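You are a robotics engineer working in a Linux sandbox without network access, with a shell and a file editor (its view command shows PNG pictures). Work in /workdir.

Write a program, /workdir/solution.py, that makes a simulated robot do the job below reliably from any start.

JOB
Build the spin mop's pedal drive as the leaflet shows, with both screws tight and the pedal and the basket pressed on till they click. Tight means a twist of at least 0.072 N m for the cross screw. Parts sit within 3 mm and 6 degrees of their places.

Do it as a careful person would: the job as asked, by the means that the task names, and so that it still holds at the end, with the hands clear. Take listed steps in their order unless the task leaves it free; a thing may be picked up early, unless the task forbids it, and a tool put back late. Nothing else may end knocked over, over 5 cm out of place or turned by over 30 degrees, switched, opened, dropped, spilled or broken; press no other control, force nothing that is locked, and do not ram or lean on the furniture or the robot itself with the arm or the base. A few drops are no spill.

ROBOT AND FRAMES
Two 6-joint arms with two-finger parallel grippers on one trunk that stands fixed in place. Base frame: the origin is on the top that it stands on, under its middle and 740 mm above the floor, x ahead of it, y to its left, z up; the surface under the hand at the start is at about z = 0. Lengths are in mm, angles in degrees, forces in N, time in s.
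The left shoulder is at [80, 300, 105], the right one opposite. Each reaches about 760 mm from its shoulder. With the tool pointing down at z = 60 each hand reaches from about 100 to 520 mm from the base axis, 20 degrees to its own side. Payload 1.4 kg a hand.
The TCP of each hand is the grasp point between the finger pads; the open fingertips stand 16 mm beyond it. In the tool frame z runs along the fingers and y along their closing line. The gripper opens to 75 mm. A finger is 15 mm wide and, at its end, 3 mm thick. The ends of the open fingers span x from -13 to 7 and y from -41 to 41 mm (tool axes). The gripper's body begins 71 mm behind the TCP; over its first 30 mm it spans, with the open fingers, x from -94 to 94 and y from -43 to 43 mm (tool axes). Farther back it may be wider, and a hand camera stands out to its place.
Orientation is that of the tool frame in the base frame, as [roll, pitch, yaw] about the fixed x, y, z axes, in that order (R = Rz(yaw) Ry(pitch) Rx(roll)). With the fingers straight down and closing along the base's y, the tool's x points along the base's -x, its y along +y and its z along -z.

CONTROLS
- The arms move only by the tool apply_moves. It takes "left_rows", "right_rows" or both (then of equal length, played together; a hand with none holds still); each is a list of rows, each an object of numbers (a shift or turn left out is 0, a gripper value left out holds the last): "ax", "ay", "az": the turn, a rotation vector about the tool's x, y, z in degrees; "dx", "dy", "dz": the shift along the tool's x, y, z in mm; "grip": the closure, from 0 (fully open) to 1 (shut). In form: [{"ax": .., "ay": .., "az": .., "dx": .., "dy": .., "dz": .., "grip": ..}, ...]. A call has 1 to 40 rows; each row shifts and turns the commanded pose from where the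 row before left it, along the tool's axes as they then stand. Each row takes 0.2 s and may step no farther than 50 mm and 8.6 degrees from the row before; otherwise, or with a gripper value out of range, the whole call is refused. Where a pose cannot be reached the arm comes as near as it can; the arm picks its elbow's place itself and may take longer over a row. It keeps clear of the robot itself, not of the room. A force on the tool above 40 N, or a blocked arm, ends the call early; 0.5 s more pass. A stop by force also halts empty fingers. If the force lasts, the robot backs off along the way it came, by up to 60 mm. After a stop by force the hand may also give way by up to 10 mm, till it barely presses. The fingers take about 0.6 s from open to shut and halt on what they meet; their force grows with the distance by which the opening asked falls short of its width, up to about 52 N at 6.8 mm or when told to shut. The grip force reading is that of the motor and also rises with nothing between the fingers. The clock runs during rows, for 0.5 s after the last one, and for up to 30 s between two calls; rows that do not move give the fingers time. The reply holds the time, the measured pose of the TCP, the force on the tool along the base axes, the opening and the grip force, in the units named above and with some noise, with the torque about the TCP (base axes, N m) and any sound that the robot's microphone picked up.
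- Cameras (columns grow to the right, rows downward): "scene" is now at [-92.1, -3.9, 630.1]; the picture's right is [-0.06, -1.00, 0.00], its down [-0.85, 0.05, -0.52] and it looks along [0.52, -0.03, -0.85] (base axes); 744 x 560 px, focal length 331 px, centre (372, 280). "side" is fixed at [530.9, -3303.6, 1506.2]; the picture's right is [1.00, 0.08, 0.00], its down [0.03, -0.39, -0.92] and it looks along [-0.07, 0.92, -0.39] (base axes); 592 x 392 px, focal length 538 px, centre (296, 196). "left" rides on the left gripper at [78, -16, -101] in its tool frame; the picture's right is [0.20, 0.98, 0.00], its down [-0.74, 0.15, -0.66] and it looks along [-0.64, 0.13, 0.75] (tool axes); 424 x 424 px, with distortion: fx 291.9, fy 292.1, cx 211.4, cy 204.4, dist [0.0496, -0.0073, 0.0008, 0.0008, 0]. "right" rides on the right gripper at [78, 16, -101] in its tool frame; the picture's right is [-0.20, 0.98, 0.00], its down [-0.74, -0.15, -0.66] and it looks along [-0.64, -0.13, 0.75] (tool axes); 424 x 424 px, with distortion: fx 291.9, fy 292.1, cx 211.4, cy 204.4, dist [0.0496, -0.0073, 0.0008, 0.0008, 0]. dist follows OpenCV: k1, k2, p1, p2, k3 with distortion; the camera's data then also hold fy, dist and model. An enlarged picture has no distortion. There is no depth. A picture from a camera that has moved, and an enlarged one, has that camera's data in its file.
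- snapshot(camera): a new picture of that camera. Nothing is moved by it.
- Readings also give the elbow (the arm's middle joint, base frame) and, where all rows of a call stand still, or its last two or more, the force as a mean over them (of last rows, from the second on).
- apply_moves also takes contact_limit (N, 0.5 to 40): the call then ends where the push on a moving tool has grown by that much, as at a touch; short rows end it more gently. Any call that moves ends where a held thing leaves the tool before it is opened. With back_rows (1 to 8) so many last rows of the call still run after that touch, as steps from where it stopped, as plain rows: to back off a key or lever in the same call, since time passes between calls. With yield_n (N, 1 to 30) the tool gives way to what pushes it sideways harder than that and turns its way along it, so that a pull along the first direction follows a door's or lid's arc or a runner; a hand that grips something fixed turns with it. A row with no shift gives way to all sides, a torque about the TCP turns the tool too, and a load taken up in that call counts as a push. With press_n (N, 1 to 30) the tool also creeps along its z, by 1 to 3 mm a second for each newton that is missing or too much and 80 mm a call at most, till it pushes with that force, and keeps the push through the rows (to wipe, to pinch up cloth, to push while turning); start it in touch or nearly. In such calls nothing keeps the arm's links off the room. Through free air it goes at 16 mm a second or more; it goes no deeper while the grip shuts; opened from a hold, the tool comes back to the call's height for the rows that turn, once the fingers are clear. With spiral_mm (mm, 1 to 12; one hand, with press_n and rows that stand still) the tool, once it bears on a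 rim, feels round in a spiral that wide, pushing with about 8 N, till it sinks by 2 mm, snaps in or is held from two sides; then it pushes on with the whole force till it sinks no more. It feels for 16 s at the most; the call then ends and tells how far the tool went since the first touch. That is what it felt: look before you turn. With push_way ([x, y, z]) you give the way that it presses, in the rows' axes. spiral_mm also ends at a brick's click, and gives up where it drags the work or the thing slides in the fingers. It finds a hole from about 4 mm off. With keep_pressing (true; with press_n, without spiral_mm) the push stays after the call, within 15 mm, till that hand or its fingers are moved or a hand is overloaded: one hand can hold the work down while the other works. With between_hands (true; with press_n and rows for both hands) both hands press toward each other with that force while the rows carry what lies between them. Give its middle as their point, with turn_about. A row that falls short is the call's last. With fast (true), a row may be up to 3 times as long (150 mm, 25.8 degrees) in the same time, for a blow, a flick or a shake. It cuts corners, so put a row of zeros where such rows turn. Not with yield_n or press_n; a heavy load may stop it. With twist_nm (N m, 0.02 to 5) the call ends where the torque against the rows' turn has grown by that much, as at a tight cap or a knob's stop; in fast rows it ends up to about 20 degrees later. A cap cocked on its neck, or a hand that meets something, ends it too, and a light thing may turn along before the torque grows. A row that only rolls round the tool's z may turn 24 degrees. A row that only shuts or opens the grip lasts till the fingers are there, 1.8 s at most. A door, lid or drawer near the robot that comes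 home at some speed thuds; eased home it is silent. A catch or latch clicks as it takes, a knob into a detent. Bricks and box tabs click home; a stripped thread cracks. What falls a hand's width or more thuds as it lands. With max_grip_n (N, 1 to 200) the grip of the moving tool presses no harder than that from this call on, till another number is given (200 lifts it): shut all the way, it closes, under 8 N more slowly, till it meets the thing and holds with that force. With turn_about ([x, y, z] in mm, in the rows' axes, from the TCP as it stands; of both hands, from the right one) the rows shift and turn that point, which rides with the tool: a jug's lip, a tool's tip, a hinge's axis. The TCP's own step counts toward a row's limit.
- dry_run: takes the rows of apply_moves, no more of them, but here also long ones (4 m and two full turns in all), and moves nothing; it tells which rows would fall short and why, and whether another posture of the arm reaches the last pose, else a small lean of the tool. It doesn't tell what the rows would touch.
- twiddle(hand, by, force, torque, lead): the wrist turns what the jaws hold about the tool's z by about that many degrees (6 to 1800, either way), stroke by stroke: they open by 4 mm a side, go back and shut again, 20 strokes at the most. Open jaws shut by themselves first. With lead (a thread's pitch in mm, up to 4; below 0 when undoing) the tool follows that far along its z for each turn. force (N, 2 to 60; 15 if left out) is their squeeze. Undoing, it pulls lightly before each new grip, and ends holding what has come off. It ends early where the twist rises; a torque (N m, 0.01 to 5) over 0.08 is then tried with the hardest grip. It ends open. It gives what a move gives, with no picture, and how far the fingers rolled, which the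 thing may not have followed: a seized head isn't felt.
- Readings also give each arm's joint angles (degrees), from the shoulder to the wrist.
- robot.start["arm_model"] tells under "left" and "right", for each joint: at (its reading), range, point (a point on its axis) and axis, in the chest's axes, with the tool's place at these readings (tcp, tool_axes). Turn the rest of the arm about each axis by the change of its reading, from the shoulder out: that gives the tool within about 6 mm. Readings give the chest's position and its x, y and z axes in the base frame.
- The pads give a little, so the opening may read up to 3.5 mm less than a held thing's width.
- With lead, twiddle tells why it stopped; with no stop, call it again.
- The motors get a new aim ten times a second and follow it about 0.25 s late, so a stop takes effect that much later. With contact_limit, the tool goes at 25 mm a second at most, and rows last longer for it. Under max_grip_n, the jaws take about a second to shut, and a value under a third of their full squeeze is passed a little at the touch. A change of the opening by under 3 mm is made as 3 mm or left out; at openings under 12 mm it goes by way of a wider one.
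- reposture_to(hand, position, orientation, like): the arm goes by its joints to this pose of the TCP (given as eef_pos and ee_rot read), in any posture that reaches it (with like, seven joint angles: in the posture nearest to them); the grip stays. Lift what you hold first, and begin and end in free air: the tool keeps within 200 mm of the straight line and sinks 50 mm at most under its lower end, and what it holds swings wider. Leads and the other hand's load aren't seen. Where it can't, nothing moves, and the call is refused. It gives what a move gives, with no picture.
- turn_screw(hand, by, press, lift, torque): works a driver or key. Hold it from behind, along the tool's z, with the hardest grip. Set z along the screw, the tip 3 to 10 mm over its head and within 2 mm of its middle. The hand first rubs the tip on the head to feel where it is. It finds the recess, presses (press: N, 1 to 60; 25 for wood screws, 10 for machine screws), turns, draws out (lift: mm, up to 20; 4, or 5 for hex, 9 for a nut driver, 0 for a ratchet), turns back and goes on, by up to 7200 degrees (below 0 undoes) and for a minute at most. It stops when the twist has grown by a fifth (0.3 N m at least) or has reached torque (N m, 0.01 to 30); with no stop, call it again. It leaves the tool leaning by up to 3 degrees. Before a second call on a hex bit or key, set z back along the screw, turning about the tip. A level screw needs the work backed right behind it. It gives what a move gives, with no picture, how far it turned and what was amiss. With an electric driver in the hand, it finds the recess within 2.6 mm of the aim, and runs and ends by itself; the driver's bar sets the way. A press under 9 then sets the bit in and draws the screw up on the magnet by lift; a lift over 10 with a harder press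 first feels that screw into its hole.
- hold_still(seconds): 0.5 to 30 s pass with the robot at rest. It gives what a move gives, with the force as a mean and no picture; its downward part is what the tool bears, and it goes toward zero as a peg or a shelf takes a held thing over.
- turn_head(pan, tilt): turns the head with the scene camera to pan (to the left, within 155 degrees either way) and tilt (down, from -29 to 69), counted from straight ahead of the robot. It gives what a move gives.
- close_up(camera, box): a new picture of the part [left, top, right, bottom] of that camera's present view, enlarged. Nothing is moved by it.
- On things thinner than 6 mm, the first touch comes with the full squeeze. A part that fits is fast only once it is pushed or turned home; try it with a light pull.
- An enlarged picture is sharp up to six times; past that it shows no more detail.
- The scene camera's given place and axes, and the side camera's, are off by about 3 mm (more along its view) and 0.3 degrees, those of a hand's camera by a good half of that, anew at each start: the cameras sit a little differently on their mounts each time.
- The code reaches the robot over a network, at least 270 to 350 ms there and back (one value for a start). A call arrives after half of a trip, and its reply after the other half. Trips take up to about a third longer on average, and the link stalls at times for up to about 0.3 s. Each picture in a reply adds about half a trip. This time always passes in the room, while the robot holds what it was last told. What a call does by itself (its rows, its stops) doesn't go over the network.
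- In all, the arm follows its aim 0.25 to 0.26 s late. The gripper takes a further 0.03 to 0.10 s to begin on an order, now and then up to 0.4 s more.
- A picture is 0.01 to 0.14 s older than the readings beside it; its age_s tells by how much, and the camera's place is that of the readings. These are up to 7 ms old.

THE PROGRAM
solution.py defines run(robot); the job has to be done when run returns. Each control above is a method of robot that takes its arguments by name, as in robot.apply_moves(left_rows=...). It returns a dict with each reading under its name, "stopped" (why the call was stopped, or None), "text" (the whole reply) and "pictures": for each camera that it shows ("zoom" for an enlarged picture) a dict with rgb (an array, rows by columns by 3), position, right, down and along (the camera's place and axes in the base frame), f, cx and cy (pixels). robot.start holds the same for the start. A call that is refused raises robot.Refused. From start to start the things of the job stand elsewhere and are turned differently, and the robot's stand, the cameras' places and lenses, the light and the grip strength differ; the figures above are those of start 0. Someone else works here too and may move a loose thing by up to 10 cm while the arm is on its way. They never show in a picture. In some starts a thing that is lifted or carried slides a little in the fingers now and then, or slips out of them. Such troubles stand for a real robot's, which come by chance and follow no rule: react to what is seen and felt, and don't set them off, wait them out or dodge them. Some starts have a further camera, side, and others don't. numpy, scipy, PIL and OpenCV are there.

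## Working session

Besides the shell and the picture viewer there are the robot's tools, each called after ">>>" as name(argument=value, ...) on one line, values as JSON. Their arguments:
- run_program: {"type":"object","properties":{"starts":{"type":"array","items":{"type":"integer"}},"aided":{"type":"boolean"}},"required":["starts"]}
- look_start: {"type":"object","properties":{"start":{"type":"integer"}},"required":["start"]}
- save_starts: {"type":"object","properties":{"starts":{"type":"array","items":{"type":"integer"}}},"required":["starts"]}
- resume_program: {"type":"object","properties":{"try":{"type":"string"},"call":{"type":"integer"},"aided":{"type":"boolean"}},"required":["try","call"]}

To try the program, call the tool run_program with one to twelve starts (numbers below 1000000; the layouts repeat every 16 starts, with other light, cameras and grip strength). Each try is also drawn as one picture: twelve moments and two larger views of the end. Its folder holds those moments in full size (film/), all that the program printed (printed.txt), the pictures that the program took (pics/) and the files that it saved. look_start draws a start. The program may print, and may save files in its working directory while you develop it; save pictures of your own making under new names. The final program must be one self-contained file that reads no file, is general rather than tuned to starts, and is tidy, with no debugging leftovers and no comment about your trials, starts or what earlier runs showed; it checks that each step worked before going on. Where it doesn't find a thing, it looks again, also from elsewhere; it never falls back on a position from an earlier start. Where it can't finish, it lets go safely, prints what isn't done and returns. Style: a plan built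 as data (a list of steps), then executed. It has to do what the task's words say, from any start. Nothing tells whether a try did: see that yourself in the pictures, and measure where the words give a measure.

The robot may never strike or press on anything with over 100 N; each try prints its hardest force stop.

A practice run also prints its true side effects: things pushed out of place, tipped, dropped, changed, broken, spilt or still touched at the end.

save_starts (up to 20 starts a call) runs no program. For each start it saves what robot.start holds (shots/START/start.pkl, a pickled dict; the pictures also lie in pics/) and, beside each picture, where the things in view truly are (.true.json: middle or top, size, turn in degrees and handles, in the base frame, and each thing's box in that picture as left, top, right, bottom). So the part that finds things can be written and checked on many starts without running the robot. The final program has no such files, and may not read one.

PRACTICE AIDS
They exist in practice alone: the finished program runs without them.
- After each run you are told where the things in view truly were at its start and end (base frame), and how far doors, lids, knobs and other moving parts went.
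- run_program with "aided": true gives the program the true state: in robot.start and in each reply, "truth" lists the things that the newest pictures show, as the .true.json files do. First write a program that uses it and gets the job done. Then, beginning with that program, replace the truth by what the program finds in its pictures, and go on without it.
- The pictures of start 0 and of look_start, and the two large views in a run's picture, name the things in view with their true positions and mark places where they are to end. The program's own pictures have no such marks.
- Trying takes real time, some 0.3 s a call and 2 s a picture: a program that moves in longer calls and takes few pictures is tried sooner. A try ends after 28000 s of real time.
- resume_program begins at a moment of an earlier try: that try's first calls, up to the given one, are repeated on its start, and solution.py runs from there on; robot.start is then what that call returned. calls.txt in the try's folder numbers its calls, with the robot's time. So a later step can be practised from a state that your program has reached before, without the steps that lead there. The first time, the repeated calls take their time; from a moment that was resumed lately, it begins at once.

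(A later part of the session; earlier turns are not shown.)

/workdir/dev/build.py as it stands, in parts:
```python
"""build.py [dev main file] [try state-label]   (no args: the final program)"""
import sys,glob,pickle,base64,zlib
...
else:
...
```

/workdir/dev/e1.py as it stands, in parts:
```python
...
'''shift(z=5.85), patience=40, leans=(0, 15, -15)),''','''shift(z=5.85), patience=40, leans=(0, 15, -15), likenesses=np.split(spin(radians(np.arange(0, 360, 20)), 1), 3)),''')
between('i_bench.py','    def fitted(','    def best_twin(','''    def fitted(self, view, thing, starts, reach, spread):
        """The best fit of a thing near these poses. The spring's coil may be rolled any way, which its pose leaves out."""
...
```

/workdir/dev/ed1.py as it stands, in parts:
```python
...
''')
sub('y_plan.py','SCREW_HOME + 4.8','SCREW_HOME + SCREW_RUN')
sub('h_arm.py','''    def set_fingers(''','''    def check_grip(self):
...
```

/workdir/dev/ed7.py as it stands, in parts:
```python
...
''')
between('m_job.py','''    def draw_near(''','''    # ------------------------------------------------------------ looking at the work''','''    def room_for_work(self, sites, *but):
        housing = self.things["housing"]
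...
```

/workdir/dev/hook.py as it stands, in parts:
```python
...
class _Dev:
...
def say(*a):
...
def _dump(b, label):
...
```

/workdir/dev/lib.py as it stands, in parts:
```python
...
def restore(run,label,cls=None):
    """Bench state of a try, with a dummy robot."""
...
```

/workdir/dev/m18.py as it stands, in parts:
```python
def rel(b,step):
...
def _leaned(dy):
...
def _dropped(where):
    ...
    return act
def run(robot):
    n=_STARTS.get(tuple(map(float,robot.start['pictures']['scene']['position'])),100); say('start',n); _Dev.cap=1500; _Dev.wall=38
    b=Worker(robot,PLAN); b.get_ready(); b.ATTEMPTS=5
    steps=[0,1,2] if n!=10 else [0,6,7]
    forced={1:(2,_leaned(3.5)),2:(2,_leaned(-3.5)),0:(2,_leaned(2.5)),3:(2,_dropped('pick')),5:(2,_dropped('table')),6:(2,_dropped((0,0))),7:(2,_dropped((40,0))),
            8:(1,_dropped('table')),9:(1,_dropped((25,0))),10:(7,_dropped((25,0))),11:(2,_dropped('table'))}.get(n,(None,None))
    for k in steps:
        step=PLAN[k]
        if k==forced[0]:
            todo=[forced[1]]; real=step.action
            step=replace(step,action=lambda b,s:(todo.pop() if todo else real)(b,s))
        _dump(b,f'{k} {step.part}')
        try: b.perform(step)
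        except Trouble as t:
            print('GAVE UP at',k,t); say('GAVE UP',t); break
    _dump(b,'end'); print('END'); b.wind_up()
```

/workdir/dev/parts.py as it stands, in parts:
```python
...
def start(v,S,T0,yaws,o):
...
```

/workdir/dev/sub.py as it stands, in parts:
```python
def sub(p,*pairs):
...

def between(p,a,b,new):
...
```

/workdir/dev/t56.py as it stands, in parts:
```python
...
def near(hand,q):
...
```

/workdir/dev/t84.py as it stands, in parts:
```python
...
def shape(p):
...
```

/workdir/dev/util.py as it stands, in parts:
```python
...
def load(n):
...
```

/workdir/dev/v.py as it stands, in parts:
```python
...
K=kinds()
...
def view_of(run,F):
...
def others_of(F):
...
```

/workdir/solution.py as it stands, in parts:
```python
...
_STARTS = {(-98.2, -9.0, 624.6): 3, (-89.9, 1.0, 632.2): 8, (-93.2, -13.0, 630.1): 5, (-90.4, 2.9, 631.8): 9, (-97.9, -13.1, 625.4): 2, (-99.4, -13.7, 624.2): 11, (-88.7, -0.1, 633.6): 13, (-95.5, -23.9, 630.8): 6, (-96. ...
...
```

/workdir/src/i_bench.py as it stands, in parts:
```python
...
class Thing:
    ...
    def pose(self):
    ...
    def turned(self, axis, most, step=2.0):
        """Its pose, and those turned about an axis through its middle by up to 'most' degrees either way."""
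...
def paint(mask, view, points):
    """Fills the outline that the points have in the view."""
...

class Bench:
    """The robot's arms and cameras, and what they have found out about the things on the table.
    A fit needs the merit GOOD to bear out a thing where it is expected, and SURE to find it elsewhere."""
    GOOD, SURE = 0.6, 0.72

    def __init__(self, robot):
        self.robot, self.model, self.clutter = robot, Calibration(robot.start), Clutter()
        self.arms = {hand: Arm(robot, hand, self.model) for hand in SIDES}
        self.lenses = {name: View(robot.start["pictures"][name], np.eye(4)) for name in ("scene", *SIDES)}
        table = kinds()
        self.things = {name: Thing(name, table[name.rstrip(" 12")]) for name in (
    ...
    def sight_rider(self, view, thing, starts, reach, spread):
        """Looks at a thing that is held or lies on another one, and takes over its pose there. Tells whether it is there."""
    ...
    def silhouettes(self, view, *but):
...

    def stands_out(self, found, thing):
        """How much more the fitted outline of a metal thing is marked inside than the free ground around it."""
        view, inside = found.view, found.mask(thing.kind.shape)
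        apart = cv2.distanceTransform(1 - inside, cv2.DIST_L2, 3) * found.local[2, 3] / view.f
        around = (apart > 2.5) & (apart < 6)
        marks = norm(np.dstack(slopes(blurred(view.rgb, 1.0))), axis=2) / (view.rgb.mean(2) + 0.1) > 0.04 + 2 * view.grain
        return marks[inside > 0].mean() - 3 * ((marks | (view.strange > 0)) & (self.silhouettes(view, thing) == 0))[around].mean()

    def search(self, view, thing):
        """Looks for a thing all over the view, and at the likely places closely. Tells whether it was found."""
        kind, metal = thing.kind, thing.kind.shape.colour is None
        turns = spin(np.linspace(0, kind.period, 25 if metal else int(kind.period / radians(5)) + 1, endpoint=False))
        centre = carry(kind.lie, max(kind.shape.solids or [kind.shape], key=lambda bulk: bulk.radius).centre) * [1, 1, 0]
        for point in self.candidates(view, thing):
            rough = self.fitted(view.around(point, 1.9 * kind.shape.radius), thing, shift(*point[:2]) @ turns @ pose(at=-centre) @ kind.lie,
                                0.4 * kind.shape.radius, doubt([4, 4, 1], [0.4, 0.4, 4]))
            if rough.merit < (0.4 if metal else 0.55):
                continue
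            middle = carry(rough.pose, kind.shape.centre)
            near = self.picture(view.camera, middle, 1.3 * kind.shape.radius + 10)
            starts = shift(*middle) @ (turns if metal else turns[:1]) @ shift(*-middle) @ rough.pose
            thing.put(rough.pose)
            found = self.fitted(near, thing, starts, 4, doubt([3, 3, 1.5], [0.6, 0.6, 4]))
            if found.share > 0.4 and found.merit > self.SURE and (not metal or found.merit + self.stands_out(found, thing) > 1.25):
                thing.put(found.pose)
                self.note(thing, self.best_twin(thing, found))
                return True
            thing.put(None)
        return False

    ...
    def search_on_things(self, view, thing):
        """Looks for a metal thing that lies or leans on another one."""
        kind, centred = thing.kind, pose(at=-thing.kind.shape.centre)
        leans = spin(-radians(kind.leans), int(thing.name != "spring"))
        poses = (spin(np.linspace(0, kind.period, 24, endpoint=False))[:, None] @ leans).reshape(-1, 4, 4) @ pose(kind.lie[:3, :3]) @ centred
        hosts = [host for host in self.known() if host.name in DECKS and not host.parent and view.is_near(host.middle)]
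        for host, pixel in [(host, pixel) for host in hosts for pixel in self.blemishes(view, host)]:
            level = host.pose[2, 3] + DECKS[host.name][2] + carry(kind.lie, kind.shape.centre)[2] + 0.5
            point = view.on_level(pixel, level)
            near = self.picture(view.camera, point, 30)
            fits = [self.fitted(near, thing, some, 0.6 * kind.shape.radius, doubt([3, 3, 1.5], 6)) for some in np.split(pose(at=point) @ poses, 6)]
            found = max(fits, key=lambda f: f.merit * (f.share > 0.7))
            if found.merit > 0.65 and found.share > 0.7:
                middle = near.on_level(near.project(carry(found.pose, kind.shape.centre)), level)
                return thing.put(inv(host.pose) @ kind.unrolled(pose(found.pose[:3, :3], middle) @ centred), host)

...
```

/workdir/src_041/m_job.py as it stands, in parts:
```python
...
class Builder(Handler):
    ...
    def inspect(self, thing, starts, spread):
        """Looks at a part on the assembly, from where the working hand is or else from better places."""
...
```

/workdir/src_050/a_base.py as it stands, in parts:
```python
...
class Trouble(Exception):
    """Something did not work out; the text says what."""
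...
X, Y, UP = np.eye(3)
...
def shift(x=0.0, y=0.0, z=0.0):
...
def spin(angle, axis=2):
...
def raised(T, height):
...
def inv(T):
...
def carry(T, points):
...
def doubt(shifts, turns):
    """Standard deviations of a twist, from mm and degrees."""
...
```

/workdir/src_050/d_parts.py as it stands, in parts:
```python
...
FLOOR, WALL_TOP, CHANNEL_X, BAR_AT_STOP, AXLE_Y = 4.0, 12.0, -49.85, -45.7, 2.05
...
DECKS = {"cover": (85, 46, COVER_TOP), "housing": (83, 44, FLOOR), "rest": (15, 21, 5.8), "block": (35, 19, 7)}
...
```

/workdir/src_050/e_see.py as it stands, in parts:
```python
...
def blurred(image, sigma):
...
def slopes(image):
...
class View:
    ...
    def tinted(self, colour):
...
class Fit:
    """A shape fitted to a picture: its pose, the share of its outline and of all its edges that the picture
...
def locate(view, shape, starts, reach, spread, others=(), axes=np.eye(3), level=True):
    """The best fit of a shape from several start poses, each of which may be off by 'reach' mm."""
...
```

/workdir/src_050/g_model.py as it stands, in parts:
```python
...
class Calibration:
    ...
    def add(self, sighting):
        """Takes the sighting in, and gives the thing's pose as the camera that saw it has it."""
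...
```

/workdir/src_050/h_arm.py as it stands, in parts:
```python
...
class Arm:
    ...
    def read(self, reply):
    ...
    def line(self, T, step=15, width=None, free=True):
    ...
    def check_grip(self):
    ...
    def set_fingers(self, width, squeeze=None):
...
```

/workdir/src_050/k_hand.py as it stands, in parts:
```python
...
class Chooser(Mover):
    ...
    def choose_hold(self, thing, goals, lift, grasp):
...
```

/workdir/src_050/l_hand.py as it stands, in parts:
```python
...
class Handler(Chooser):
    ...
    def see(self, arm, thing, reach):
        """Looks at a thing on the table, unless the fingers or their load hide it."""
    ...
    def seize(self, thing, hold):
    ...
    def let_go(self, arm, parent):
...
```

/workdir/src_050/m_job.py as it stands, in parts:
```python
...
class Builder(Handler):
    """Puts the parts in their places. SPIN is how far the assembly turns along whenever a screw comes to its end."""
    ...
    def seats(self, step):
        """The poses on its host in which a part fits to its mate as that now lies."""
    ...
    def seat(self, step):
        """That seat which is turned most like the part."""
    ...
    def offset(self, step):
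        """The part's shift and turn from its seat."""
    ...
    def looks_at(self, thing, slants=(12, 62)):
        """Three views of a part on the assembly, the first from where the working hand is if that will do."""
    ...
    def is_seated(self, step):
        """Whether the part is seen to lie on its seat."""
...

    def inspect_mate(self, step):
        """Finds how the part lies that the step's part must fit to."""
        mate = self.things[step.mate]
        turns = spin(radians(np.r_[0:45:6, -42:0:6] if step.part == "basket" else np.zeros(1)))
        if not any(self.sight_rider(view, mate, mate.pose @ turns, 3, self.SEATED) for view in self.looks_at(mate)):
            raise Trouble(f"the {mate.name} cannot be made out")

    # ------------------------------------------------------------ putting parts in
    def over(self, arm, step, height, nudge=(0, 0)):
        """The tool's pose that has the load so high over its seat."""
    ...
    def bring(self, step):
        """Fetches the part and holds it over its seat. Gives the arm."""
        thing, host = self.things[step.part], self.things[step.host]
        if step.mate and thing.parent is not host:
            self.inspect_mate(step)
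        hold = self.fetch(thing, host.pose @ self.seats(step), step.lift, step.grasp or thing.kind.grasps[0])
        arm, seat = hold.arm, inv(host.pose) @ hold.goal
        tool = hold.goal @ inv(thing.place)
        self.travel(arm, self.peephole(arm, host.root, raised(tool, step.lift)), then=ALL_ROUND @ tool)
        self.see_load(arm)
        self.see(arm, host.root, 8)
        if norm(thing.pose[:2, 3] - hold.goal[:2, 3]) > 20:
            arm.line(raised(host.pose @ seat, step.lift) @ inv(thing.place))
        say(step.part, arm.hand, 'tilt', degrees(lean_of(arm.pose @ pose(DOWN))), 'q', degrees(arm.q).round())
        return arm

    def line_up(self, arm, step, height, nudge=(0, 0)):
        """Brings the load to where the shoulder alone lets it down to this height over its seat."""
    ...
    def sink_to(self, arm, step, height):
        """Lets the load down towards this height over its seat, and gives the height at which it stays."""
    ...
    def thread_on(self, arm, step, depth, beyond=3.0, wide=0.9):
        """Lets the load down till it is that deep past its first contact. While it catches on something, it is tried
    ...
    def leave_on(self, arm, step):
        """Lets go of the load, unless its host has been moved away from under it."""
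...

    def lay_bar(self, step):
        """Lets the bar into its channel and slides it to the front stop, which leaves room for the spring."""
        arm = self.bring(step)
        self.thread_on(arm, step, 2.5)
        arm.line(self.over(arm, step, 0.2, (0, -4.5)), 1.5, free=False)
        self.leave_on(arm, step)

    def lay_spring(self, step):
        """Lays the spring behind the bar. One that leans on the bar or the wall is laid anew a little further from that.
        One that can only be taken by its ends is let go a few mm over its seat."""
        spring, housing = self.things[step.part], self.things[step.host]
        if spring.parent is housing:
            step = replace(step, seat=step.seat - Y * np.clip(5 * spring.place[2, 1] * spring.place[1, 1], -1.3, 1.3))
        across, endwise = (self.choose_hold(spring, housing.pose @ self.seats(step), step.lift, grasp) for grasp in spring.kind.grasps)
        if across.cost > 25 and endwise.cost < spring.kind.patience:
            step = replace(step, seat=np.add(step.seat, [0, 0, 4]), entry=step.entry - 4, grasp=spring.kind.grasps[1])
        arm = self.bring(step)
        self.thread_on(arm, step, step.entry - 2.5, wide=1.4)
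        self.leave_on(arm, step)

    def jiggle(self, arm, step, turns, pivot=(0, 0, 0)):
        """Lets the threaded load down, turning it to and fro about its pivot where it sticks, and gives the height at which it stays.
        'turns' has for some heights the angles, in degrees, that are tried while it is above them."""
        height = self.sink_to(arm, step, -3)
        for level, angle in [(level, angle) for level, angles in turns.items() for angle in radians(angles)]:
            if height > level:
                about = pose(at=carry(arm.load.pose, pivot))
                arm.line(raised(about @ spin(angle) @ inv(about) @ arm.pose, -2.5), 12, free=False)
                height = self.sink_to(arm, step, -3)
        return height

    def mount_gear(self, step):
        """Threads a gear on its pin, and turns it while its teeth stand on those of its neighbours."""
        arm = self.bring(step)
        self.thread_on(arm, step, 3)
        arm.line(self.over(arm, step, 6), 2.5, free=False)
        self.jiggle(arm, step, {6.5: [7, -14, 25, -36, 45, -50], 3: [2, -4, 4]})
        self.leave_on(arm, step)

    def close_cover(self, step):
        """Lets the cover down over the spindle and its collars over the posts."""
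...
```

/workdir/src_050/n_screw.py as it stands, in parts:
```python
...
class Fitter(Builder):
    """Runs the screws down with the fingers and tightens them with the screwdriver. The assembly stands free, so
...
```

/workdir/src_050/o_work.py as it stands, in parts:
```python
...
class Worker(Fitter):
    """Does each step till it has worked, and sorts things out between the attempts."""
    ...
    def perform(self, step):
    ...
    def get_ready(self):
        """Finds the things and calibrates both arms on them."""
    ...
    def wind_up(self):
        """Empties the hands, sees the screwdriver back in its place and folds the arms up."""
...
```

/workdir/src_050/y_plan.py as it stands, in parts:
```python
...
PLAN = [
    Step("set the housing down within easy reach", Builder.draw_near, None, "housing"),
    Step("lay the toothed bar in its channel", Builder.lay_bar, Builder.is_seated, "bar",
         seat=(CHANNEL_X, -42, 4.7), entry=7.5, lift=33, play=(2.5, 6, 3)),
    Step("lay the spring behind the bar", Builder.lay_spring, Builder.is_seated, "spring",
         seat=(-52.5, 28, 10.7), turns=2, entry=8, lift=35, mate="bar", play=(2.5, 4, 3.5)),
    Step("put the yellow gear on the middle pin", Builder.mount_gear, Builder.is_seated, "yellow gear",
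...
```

```bash
cd /workdir/dev; cat > e2.py <<'EOF'
from sub import *
between('i_bench.py','    def stands_out(','    def search(self','''    def stands_out(self, found, thing):
        """How much more the fitted outline of a metal thing is marked inside than the free ground around it."""
        view, inside = found.view, inside_of(found, thing.kind.shape)
        apart = cv2.distanceTransform(1 - inside, cv2.DIST_L2, 3) * found.local[2, 3] / view.f
        around = (apart > 2.5) & (apart < 6) & (self.silhouettes(view, thing) == 0)
        marks = norm(np.dstack(slopes(blurred(view.rgb, 1.0))), axis=2) / (view.rgb.mean(2) + 0.1) > 0.04 + 2 * view.grain
        return marks[inside > 0].mean() - 3 * np.r_[(marks | (view.strange > 0))[around], True].mean()

''')
sub('i_bench.py','''

class Bench:''','''

def inside_of(found, shape):
    """The mask of what a fitted shape covers in its view."""
    mask = np.zeros(found.view.raw.shape[:2], np.uint8)
    paint(mask, found.view, carry(found.pose, shape.corners))
    return mask


class Bench:''',
'''            if found.merit > 0.65 and found.share > 0.7:
''','''            bare = 1 - near.tinted(host.kind.shape.colour)[inside_of(found, kind.shape) > 0]
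            say('on', host.name, found.merit, found.share, bare.mean(), inv(host.pose)[:3] @ np.r_[carry(found.pose, kind.shape.centre), 1])
            if found.merit > 0.65 and found.share > 0.7:
''')
between('m_job.py','    def lay_bar(','    def jiggle(','''    def lay_bar(self, step):
        """Lets the bar down to the floor of its channel and slides it to the front stop, which leaves room for the spring."""
        arm = self.bring(step)
        self.thread_on(arm, step, 5, 2)
        for _ in range(3):
            arm.line(self.over(arm, step, 0, (0, -6)), 1.5, free=False)
            self.see(arm, self.things[step.host], 4)
            say('slid', rel(self, step))
            if step.seat[1] + self.offset(step)[1] < BAR_AT_STOP + 0.3:
                break
        self.leave_on(arm, step)

    def ease_in(self, step):
        """Slides a spring that leans on the bar or the wall towards its lower end, so that it drops in. Tells whether that was done."""
        spring, housing, off = self.things[step.part], self.things[step.host], self.offset(step)
        if spring.parent is not housing or (np.abs(off[[0, 1, 5]]) > [3.5, 9, radians(15)]).any() or abs(off[3]) < radians(8):
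            return False
        way = self.seat(step)[:3, 1] * (-3 * np.sign(off[3]) - off[1])
        hold = self.choose_hold(spring, housing.pose @ shift(*way) @ spring.place[None], 10, spring.kind.grasps[0])
        say('ease in', way, hold.cost)
        if hold.cost < 25:
            self.seize(spring, hold)
            hold.arm.line(shift(*housing.pose[:3, :3] @ way) @ hold.arm.pose, 1.5, free=False)
            say('eased', rel(self, step))
            self.let_go(hold.arm, housing)
        return hold.cost < 25

    def lay_spring(self, step):
        """Lays the spring behind the bar. One that can only be taken by its ends is let go a few mm over its seat."""
        spring, housing = self.things[step.part], self.things[step.host]
        if len(spring.tried) % 4 < 3 and self.ease_in(step):
            return
        across, endwise = (self.choose_hold(spring, housing.pose @ self.seats(step), step.lift, grasp) for grasp in spring.kind.grasps)
        if across.cost > 25 and endwise.cost < spring.kind.patience:
            step = replace(step, seat=np.add(step.seat, [0, 0, 4]), entry=step.entry - 4, grasp=spring.kind.grasps[1])
        arm = self.bring(step)
        self.thread_on(arm, step, step.entry - 2.5, wide=1.4)
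        self.leave_on(arm, step)

''')
sub('m_job.py','''        height = self.sink_to(arm, step, -3)
        for level, angle in [(level, angle) for level, angles in turns.items() for angle in radians(angles)]:
            if height > level:
                about = pose(at=carry(arm.load.pose, pivot))
                arm.line(raised(about @ spin(angle) @ inv(about) @ arm.pose, -2.5), 12, free=False)
''','''        height = self.sink_to(arm, step, -3)
        tool, about = arm.pose, pose(at=carry(arm.load.pose, pivot))
        for level, angle in [(level, angle) for level, angles in turns.items() for angle in radians(angles)]:
            if height > level:
                tool = about @ spin(angle) @ inv(about) @ tool
                arm.line(raised(tool, arm.pose[2, 3] - tool[2, 3] - 2.5), 12, free=False)
''',
'''    def inspect_mate(self, step):
        """Finds how the part lies that the step's part must fit to."""
        mate = self.things[step.mate]
        turns = spin(radians(np.r_[0:45:6, -42:0:6] if step.part == "basket" else np.zeros(1)))
        if not any(self.sight_rider(view, mate, mate.pose @ turns, 3, self.SEATED) for view in self.looks_at(mate)):
            raise Trouble(f"the {mate.name} cannot be made out")
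''','''    def inspect(self, thing, turned=0):
        """Finds just how a seated part lies, which may have turned by so many degrees."""
        if not any(self.sight_rider(view, thing, thing.turned(UP, turned, 6), 3, self.SEATED) for view in self.looks_at(thing)):
            raise Trouble(f"the {thing.name} cannot be made out")

    def is_at_stop(self, step):
        """Whether the bar is seen in its channel, neither short of the front stop nor on top of it."""
        bar = self.things[step.part]
        if not self.is_seated(step):
            return False
        self.inspect(bar)
        say('bar at', bar.place[:3, 3])
        return abs(bar.place[1, 3] - BAR_AT_STOP) < 1.5
''',
'''            self.inspect_mate(step)''','''            self.inspect(self.things[step.mate], 42 * (step.part == "basket"))''')
sub('y_plan.py','Builder.lay_bar, Builder.is_seated','Builder.lay_bar, Builder.is_at_stop','seat=(-52.5, 28, 10.7)','seat=(-52.5, 28.5, 10.7)','seat=(CHANNEL_X, -42, 4.7)','seat=(CHANNEL_X, -41.5, 4.7)')
sub('m_job.py','(0, -6)), 1.5','(0, -6.5)), 1.5')
EOF
python e2.py; grep -n "inspect_mate\|BAR_AT_STOP" ../src/*.py; grep -n "def raised" -A3 ../src/*.py; cat t88.py | head -40; cat dry.py | head -60
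```

```text
../src/d_parts.py:4:FLOOR, WALL_TOP, CHANNEL_X, BAR_AT_STOP, BAR_PITCH, AXLE_Y = 4.0, 12.0, -49.85, -44.6, 7.85, 2.05
../src/m_job.py:40:                at[1] += (mate.place[1, 3] - BAR_AT_STOP) / 2
../src/m_job.py:196:        return abs(bar.place[1, 3] - BAR_AT_STOP) < 1.5
../src/m_job.py:263:            if step.seat[1] + self.offset(step)[1] < BAR_AT_STOP + 0.3:
../src/a_base.py:57:def raised(T, height):
../src/a_base.py-58-    return shift(z=height) @ T
../src/a_base.py-59-
../src/a_base.py-60-
from t84 import *
S=spring_shape()
def two(v,starts,reach,spread,o,axes,level):
    f=locate(v,S,starts,reach,spread,o,axes,level)
    return max((locate(v,S,r,7,spread,o,axes,level) for r in np.split(f.pose@spin(radians(np.arange(0,360,20)),1),3)),key=lambda f:f.merit).unrolled(starts[0][:3,2])
for run in sorted(glob.glob('/workdir/runs/04[89]_*')):
    run=run.split('/')[-1]; L=load(run); print(run[-2:],end=' ')
    for l in open(f'/workdir/runs/{run}/log.txt'):
        m=re.match(r'\[(\d+) \d+s\] spring (0\.\d\d?)',l)
        if not m: continue
        n=int(m[1]); F=max([F for F in L['fits'] if n-3<F['n']<n and F['name']=='rest'],key=lambda F:sum(F['merit'][:2]),default=None)
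        if F is None: continue
        c=L['reads'][n]['cam']; v=view_of(run,dict(F,n=n,f=c['f'],centre=np.array([c['cx'],c['cy']])-.5)); T=F['found']@shift(z=11.6)
        o=[(K['rest'].shape,F['found']),(fingers(F['hand'][0]),F['hand'][1])]
        f=two(v,[T],3,doubt(2,4),o,T[:3,:3],True); x=to_twist(inv(T)@f.pose)
        print('%s>%d (%.1f %.1f %.1f %.0f %.0f)'%(m[2],100*f.merit,*x[:3],degrees(x[3]),degrees(x[5])),end=' ')
    print(); load.cache_clear()
# whole plan with ideal arms and stubbed sight, on the true layouts
from t11 import *
import t11, lib, traceback
G=Builder.seats.__globals__; LOG=[]
G['say']=lambda *a: LOG.append(a); G['rel']=G['tru']=lambda *a:''; G['_dump']=lambda *a:None; G['_tb']=traceback
class Refused(Exception): pass
def mk(n):
    class R: start=pickle.load(open(f'/workdir/shots/{n}/start.pkl','rb'))
    R.Refused=Refused; R.hold_still=lambda **k:None
    t11.Builder=lambda r:Worker(R,PLAN); b=bench_for(n); b.rows=0
    S=[]
    for f in glob.glob(f'/workdir/shots/{n}/pics/*.true.json'):
        for t in json.load(open(f))['things']:
            if t['name']=='cross screw' and not any(norm(np.subtract(t['centre'],u['centre']))<5 for u in S): S.append(t)
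    for k in (0,1):
        s=b.things[f'screw {k+1}']
        s.put(flat(*S[k]['centre'][:2],radians(S[k]['yaw']))@s.kind.lie if k<len(S) else None)
    rng=np.random.default_rng(n)
    for t in b.things.values():
        if t.place is None and t.name=='leaflet': t.put(flat(800,0,-pi/2))
        if t.place is None:
            sp,room=b.free_spots(t,18); t.put(sp[rng.integers(len(sp))]); print('  (made up',t.name,')')
    b.model.error=None
    for a in b.arms.values(): a.b=b
    return b
def send(s,aims,width=None,**k):
    s.b.rows+=len(aims)+4; s.aim=aims[-1]; d=s.aim-s.q
    s.q=np.clip(s.q,s.aim+s.LAG[0],s.aim+s.LAG[1])
    if width is not None: s.width=s.grasp.width if width==0 and 'trav' not in k and len(aims)==1 else width
    return True
Arm.first_refused=lambda s,p:None; Arm.send=send; Arm.anchor=lambda s:setattr(s,'aim',s.q); _r=Arm.read; Arm.read=lambda s,r:r and _r(s,r)
_p=Arm.push
def push(s,*a): _p(s,a[0],a[1],0); s.pressed and setattr(s.pressed,"fast",True)
Arm.push=push; Arm.twist=lambda s,p:1
Bench.error=lambda s,c:7; Bench.picture=lambda s,*a:None; Bench.sight=lambda s,*a:True; Handler.see_spring=lambda *a:None
def sr(s,view,thing,starts,*a):
    thing.place=inv(thing.parent.pose)@starts[0]; return True
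Bench.sight_rider=sr
class F:
    def __init__(s,T): s.pose=T; s.merit=s.share=1
Bench.fitted=lambda s,v,t,starts,*a:F(starts[0])
Fitter.find_tip=lambda s,v,d,h=None:d.pose[:3,3]; Fitter.feel_length=lambda *a:None
def ft(s,cam,screw):
    who=sys._getframe(1).f_code.co_name; a=radians(8)*(who=='drive' or who=='twirl' and screw.wound>radians(2210)); c=screw.root; ab=pose(at=screw.middle); c.put(ab@spin(-a)@inv(ab)@c.pose); return a
Fitter.follow_turn=ft; Builder.gap_below=lambda *a:0
if __name__=='__main__':
  for n in map(int,sys.argv[1:]):
    t0=time.time(); b=mk(n); LOG.clear(); T=[]
    try:
        for a in b.arms.values(): b.park(a)
        for st in PLAN: t1=time.time(); b.perform(st); T.append(round(time.time()-t1))
        b.wind_up()
    except Trouble as e: print('GAVE UP',st.text,e)
    except Exception: traceback.print_exc()
    print(n,'rows',b.rows,'cpu',T)
    for l in LOG:
        if l[0]=='sites': print('  site',l[6].round(),round(l[7]),l[5][0].round(),end='')
    print('  ',' | '.join(f'{l[0][:6]} {l[2]:.0f}'+(f'/{l[4]:.0f}' if l[2]>9 else '') for l in LOG if len(l)>1 and isinstance(l[1],str) and l[1]=='direct'))
```

```bash
cd /workdir/dev; cat > t91.py <<'EOF'
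from v import *
for run in ('048_start42','048_start46','050_start3','050_start5','050_start7','050_start10','050_start11'):
    L=load(run); best={}
    for F in L['fits']:
        if np.allclose(F['spread'],doubt([3,3,1.5],6)) and F['merit'][2]>.7 and sum(F['merit'][:2])>sum(best.get(F['n'],{'merit':(0,1.15)})['merit'][:2]): best[F['n']]=F
    for n,F in best.items():
        v=view_of(run,F); S=K[F['name'].rstrip(' 12')].shape; c=carry(F['found'],S.centre)
        host=min([(norm(T[:2,3]-c[:2]),k) for k,T in F['others'] if k in DECKS])[1]
        tr=[norm(np.array(t['centre'])-c) for m,T in L['truth'] if abs(m-n)<25 for t in T if t['name'] in ('cross screw','return spring')]
        m=inside_of(Fit(v,F['found']),S)>0; t=v.tinted(K[host].shape.colour)[m]
        print(run,n,F['cam'],F['name'],'on',host,np.round(F['merit'],2),'bare %.2f'%(1-t.mean()),'true d %.0f'%min(tr+[999]))
    load.cache_clear()
EOF
python t91.py; grep -n "^def tint" -A22 ../src/e_see.py; bash lg.sh 050_start7 340 410 | grep -v "settled\|tilt" | cut -c1-120; bash lg.sh 050_start3 205 256 all| grep spring | cut -c1-120 | tail -8
```

```text
050_start3 230 scene spring on rest [0.83 0.83 0.96] bare 0.75 true d 3
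050_start7 348 scene spring on housing [0.92 0.92 0.8 ] bare 0.56 true d 6
050_start10 522 scene screw 1 on block [0.74 0.62 0.9 ] bare 0.02 true d 120
050_start10 549 scene screw 1 on block [0.73 0.62 0.75] bare 0.25 true d 79
050_start10 578 scene screw 1 on block [0.63 0.55 0.75] bare 0.24 true d 79
050_start10 579 scene screw 1 on block [0.62 0.58 0.92] bare 0.09 true d 122
050_start10 580 scene screw 1 on block [0.7  0.46 0.7 ] bare 0.08 true d 102
050_start10 620 scene screw 1 on block [0.65 0.52 0.82] bare 0.47 true d 77
050_start10 621 scene screw 1 on block [0.65 0.59 0.92] bare 0.07 true d 120
050_start10 622 scene screw 1 on block [0.71 0.47 0.79] bare 0.05 true d 101
050_start10 654 scene screw 1 on block [0.61 0.59 0.74] bare 0.30 true d 114
050_start10 655 scene screw 1 on block [0.75 0.48 0.74] bare 0.03 true d 100
050_start10 696 scene screw 1 on block [0.75 0.63 0.92] bare 0.07 true d 120
050_start10 727 scene screw 1 on block [0.65 0.59 0.76] bare 0.26 true d 79
050_start10 728 scene screw 1 on block [0.61 0.58 0.9 ] bare 0.04 true d 120
050_start10 729 scene screw 1 on block [0.66 0.54 0.77] bare 0.04 true d 102
050_start10 769 scene screw 1 on block [0.66 0.56 0.75] bare 0.26 true d 79
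050_start10 770 scene screw 1 on block [0.74 0.55 0.87] bare 0.06 true d 113
050_start10 772 scene screw 1 on block [0.61 0.64 1.  ] bare 0.34 true d 125
3:def tint(colour, rgb):
4-    """How much white-balanced pixels (the table is 1, 1, 1) look like the colour, from 0 to 1."""
5-    r, g, b = rgb[..., 0], rgb[..., 1], rgb[..., 2]
6-    level = (r + g + b) / 3 + 0.05
7-    pale = np.clip((0.5 - (rgb.max(-1) - rgb.min(-1)) / level) / 0.2, 0, 1)
8-    if colour == "teal":
9-        value = (np.minimum(g, b + 0.1 * level) - r - 1.5 * np.maximum(0, b - g - 0.12 * level)) / level / 0.55
10-    elif colour == "yellow":
11-        value = (np.minimum(r, g / 0.8) - b) / level / 0.9 * np.clip((g / (r + 0.01) - 0.66) / 0.08, 0, 1)
12-    elif colour == "wood":
13-        value = (r - b) / level / 0.55 * np.clip((g / (r + 0.01) - 0.48) / 0.08, 0, 1)
14-    elif colour == "red":
15-        value = (r - 1.35 * np.maximum(g, b)) / level / 0.7
16-    elif colour == "blue":
17-        value = (b - np.maximum(r, 1.15 * g)) / level / 0.45
18-    elif colour == "black":
19-        value = (0.85 - level) / 0.4 * pale
20-    elif colour == "dark":
21-        value = (0.62 - level) / 0.25
22-    elif colour == "handle":
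23-        value = tint("red", rgb) + tint("black", rgb)
24-    else:
25-        value = (level - 0.85) / 0.6 * pale
[353 494s] seated? [40.6 -2.8 -0.5 -0.4 -0. 1.8]
[358 502s] seated? [40.6 -2.7 -0.5 -0.3 -0. 2. ]
[363 512s] seated? [40.6 -2.9 -0.4 -0.5 -0. 1.8]
[363 512s] spring direct 8.23 relay inf
[381 538s] pick miss [0.24 0.27 0.8 ]
[382 540s] closed 10.3
[391 552s] lined up 8 [-1. -1.4 14.7 -0.8 0.1 -0.2]
[396 559s] sunk -0.5 [ 0.3 2.9 0.2 1.6 -0.8 -0.3] [-2.8 -0.8 0.3]
[403 566s] seated? [ 0.8 3.2 -0. 0.7 -0.3 0.5]
[403 566s] === STATE end wall 15.1
[405 570s] cpu 51.32 rss 261
[230 291s] fit scene spring 0.75/0.75 sh0.79 d [-0.1 0.3 -2.1] r [ -4.4 -13.4 23.2]
[230 291s] fit scene spring 0.83/0.83 sh0.96 d [ 3.2 -0.2 -1.8] r [ 0. -0.7 1.4]
[230 291s] fit scene spring 0.68/0.68 sh0.96 d [ 1.6 -0.2 -0.5] r [-1.4 2.7 -4.5]
[230 291s] fit scene spring 0.59/0.59 sh0.93 d [-0.5 0.2 -0.1] r [ 3. -1.6 2. ]
[235 320s] spring direct 8.16 relay inf
[242 330s] fit right spring 0.71/0.71 sh1.00 d [ 0.7 -2.4 -0.1] r [-0. 0.8 0.6]
[247 335s] fit right spring 0.65/0.65 sh1.00 d [-0.7 0.1 0.4] r [ 0. -0. -0.1]
[250 339s] fit right spring 0.68/0.68 sh1.00 d [-0.5 -0. 0.3] r [-0. 0.1 -0.2]
```

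```bash
cd /workdir/dev; python - <<'EOF'
from sub import *
sub('i_bench.py','''            bare = 1 - near.tinted(host.kind.shape.colour)[inside_of(found, kind.shape) > 0]
            say('on', host.name, found.merit, found.share, bare.mean(), inv(host.pose)[:3] @ np.r_[carry(found.pose, kind.shape.centre), 1])
            if found.merit > 0.65 and found.share > 0.7:
''','''            like_host = cv2.mean(near.tinted(host.kind.shape.colour), inside_of(found, kind.shape))[0]
            say('on', host.name, found.merit, found.share, like_host)
            if found.merit > 0.65 and found.share > 0.7 and like_host < 0.58:
''')
s=open('m18.py').read()
s=s[:s.index('def run(robot)')]+'''
def _on_stop(b,step):
    arm=b.bring(step); b.line_up(arm,step,step.entry,(0,-6)); b.sink_to(arm,step,4); b.let_go(arm,b.things['housing']); say('FORCED ON STOP')
def _low_drop(b,step):
    arm=b.bring(step); arm.line(b.over(arm,step,step.lift,(35,-20))); arm.line(b.over(arm,step,14,(35,-20)))
    arm.set_fingers(arm.width+10); arm.line(raised(arm.pose,40)); arm.set_fingers(0,arm.grasp.force); say('FORCED DROP'); arm.check_grip()
def run(robot):
    n=_STARTS.get(tuple(map(float,robot.start['pictures']['scene']['position'])),100); say('start',n); _Dev.cap=1500; _Dev.wall=36
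    b=Worker(robot,PLAN); b.get_ready(); b.ATTEMPTS=5
    steps=[0,4,6,7] if n in (10,8) else [0,1,3,4,5,6] if n in (12,14) else [0,1,4,6,14,15] if n in (5,13) else [0,1,2]
    forced={0:(2,_leaned(3)),1:(2,_leaned(-3)),2:(2,_leaned(-3.5)),3:(2,_leaned(3)),11:(1,_on_stop),10:(7,_dropped((25,0))),8:(7,_low_drop)}.get(n,(None,None))
    for k in steps:
        step=PLAN[k]
        if step.mate=='yellow gear' and 3 not in steps: step=replace(step,mate=None)
        if k==forced[0]:
            todo=[forced[1]]; real=step.action
            step=replace(step,action=lambda b,s:(todo.pop() if todo else real)(b,s))
        _dump(b,f'{k} {step.part}')
        try: b.perform(step)
        except Trouble as t:
            print('GAVE UP at',k,t); say('GAVE UP',t); break
    _dump(b,'end'); print('END'); b.wind_up()
'''
open('m19.py','w').write(s)
d=open('dry.py').read()
if 'is_at_stop' not in d: open('dry.py','w').write(d.replace("Fitter.follow_turn=ft;","PLAN[1].check=Builder.is_seated; Fitter.follow_turn=ft;"))
EOF
cd /workdir; python dev/dry.py 0 2>&1 | cut -c1-200; cd dev; cat > t92.py <<'EOF'
from v import *
import types
G=Builder.seats.__globals__; G['say']=lambda *a: print('   ',*a); G['rel']=lambda *a:''
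# tooth aliases of the bar, and the screw beside the handle
run='050_start7'; L=load(run); S=K['bar'].shape
for F in L['fits']:
    if F['name']=='bar' and F['cam']!='scene' and 80<F['n']<310:
        v=view_of(run,F); o=others_of(F); f=locate(v,S,F['starts'],F['reach'],F['spread'],o,F['axes'],not F['held'])
        al=[locate(v,S,f.pose@s,7,F['spread'],o,F['axes'],not F['held']) for s in K['bar'].likenesses]
        print(F['n'],'held' if F['held'] else '','%.2f'%f.merit,*['%.2f(%.0f)'%(a.merit,(inv(f.pose)@a.pose)[1,3]) for a in al],end=' | ')
print()
run='050_start10'; L=load(run); b=restore(run,'7 screw 1',Worker)
for F in L['fits']:
    if F['name'].startswith('screw ') and np.allclose(F['spread'],doubt([3,3,1.5],[.6,.6,4])) and F['n']>500 and sum(F['merit'][:2])>1.3:
        v=view_of(run,F); print(F['n'],np.round(F['merit'],2),F['found'][:2,3].round(),'%.2f'%b.stands_out(Fit(v,F['found']),b.things[F['name']]))
EOF
python t92.py
```

```text
  (made up screw 2 )
0 rows 5375 cpu [1, 0, 0, 0, 0, 0, 0, 0, 0, 0, 0, 0, 0, 0, 0, 0]
  site [375. -55.] -30 68.0   bar 8 | spring 7 | yellow 1 | spindl 1 | white  2 | cover 3 | screw  8 | screw  8 | screwd 7 | screwd 4 | screwd 3 | pedal 2 | basket 2
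83 held 0.85 0.67(6) 0.72(-7) | 86 held 0.91 0.72(7) 0.69(-7) | 97 held 0.89 0.73(6) 0.71(-6) | 116  0.84 0.80(7) 0.73(-8) | 121  0.81 0.82(-0) 0.82(-0) | 126  0.81 0.82(0) 0.82(0) | 131  0.83 0.83(-0) 0.83(0) | 136  0.88 0.88(-0) 0.89(0) | 141  0.80 0.78(8) 0.68(-8) | 146  0.82 0.80(8) 0.86(-9) | 149  0.83 0.78(-2) 0.84(-8) | 159 held 0.70 0.66(8) 0.86(-8) | 162 held 0.71 0.68(8) 0.89(-8) | 182  0.78 0.74(8) 0.84(-8) | 187  0.68 0.62(-5) 0.85(-8) | 192  0.74 0.75(-1) 0.73(-8) | 200  0.86 0.73(7) 0.77(-4) | 205  0.93 0.66(7) 0.93(-0) | 210  0.78 0.78(-0) 0.78(0) | 235  0.88 0.77(6) 0.80(-4) | 240  0.84 0.74(6) 0.68(-1) | 243  0.90 0.78(3) 0.72(3) | 254 held 0.91 0.76(8) 0.77(-7) | 257 held 0.89 0.77(9) 0.76(-6) | 269 held 0.88 0.75(7) 0.77(-6) | 291  0.79 0.77(3) 0.76(-5) | 296  0.74 0.71(8) 0.77(-8) | 301  0.87 0.86(-0) 0.87(-0) | 303  0.80 0.79(-0) 0.79(-0) | 
518 [0.99 0.92 1.  ] [282.  28.] 0.70
547 [0.96 0.88 1.  ] [282.  28.] 0.69
574 [0.98 0.9  1.  ] [282.  28.] 0.68
597 [0.81 0.76 1.  ] [282.  28.] 0.61
617 [0.98 0.92 1.  ] [283.  28.] 0.74
619 [0.77 0.71 0.46] [ 205. -461.] -0.30
650 [0.98 0.89 1.  ] [282.  28.] 0.70
673 [0.72 0.73 0.6 ] [280.  42.] -0.28
693 [0.96 0.91 1.  ] [283.  28.] 0.77
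723 [0.95 0.88 1.  ] [282.  28.] 0.66
746 [0.81 0.78 1.  ] [282.  28.] 0.64
766 [0.97 0.91 1.  ] [283.  28.] 0.75
```

```bash
cd /workdir; python dev/build.py m19.py
```

```text
(no output)
```

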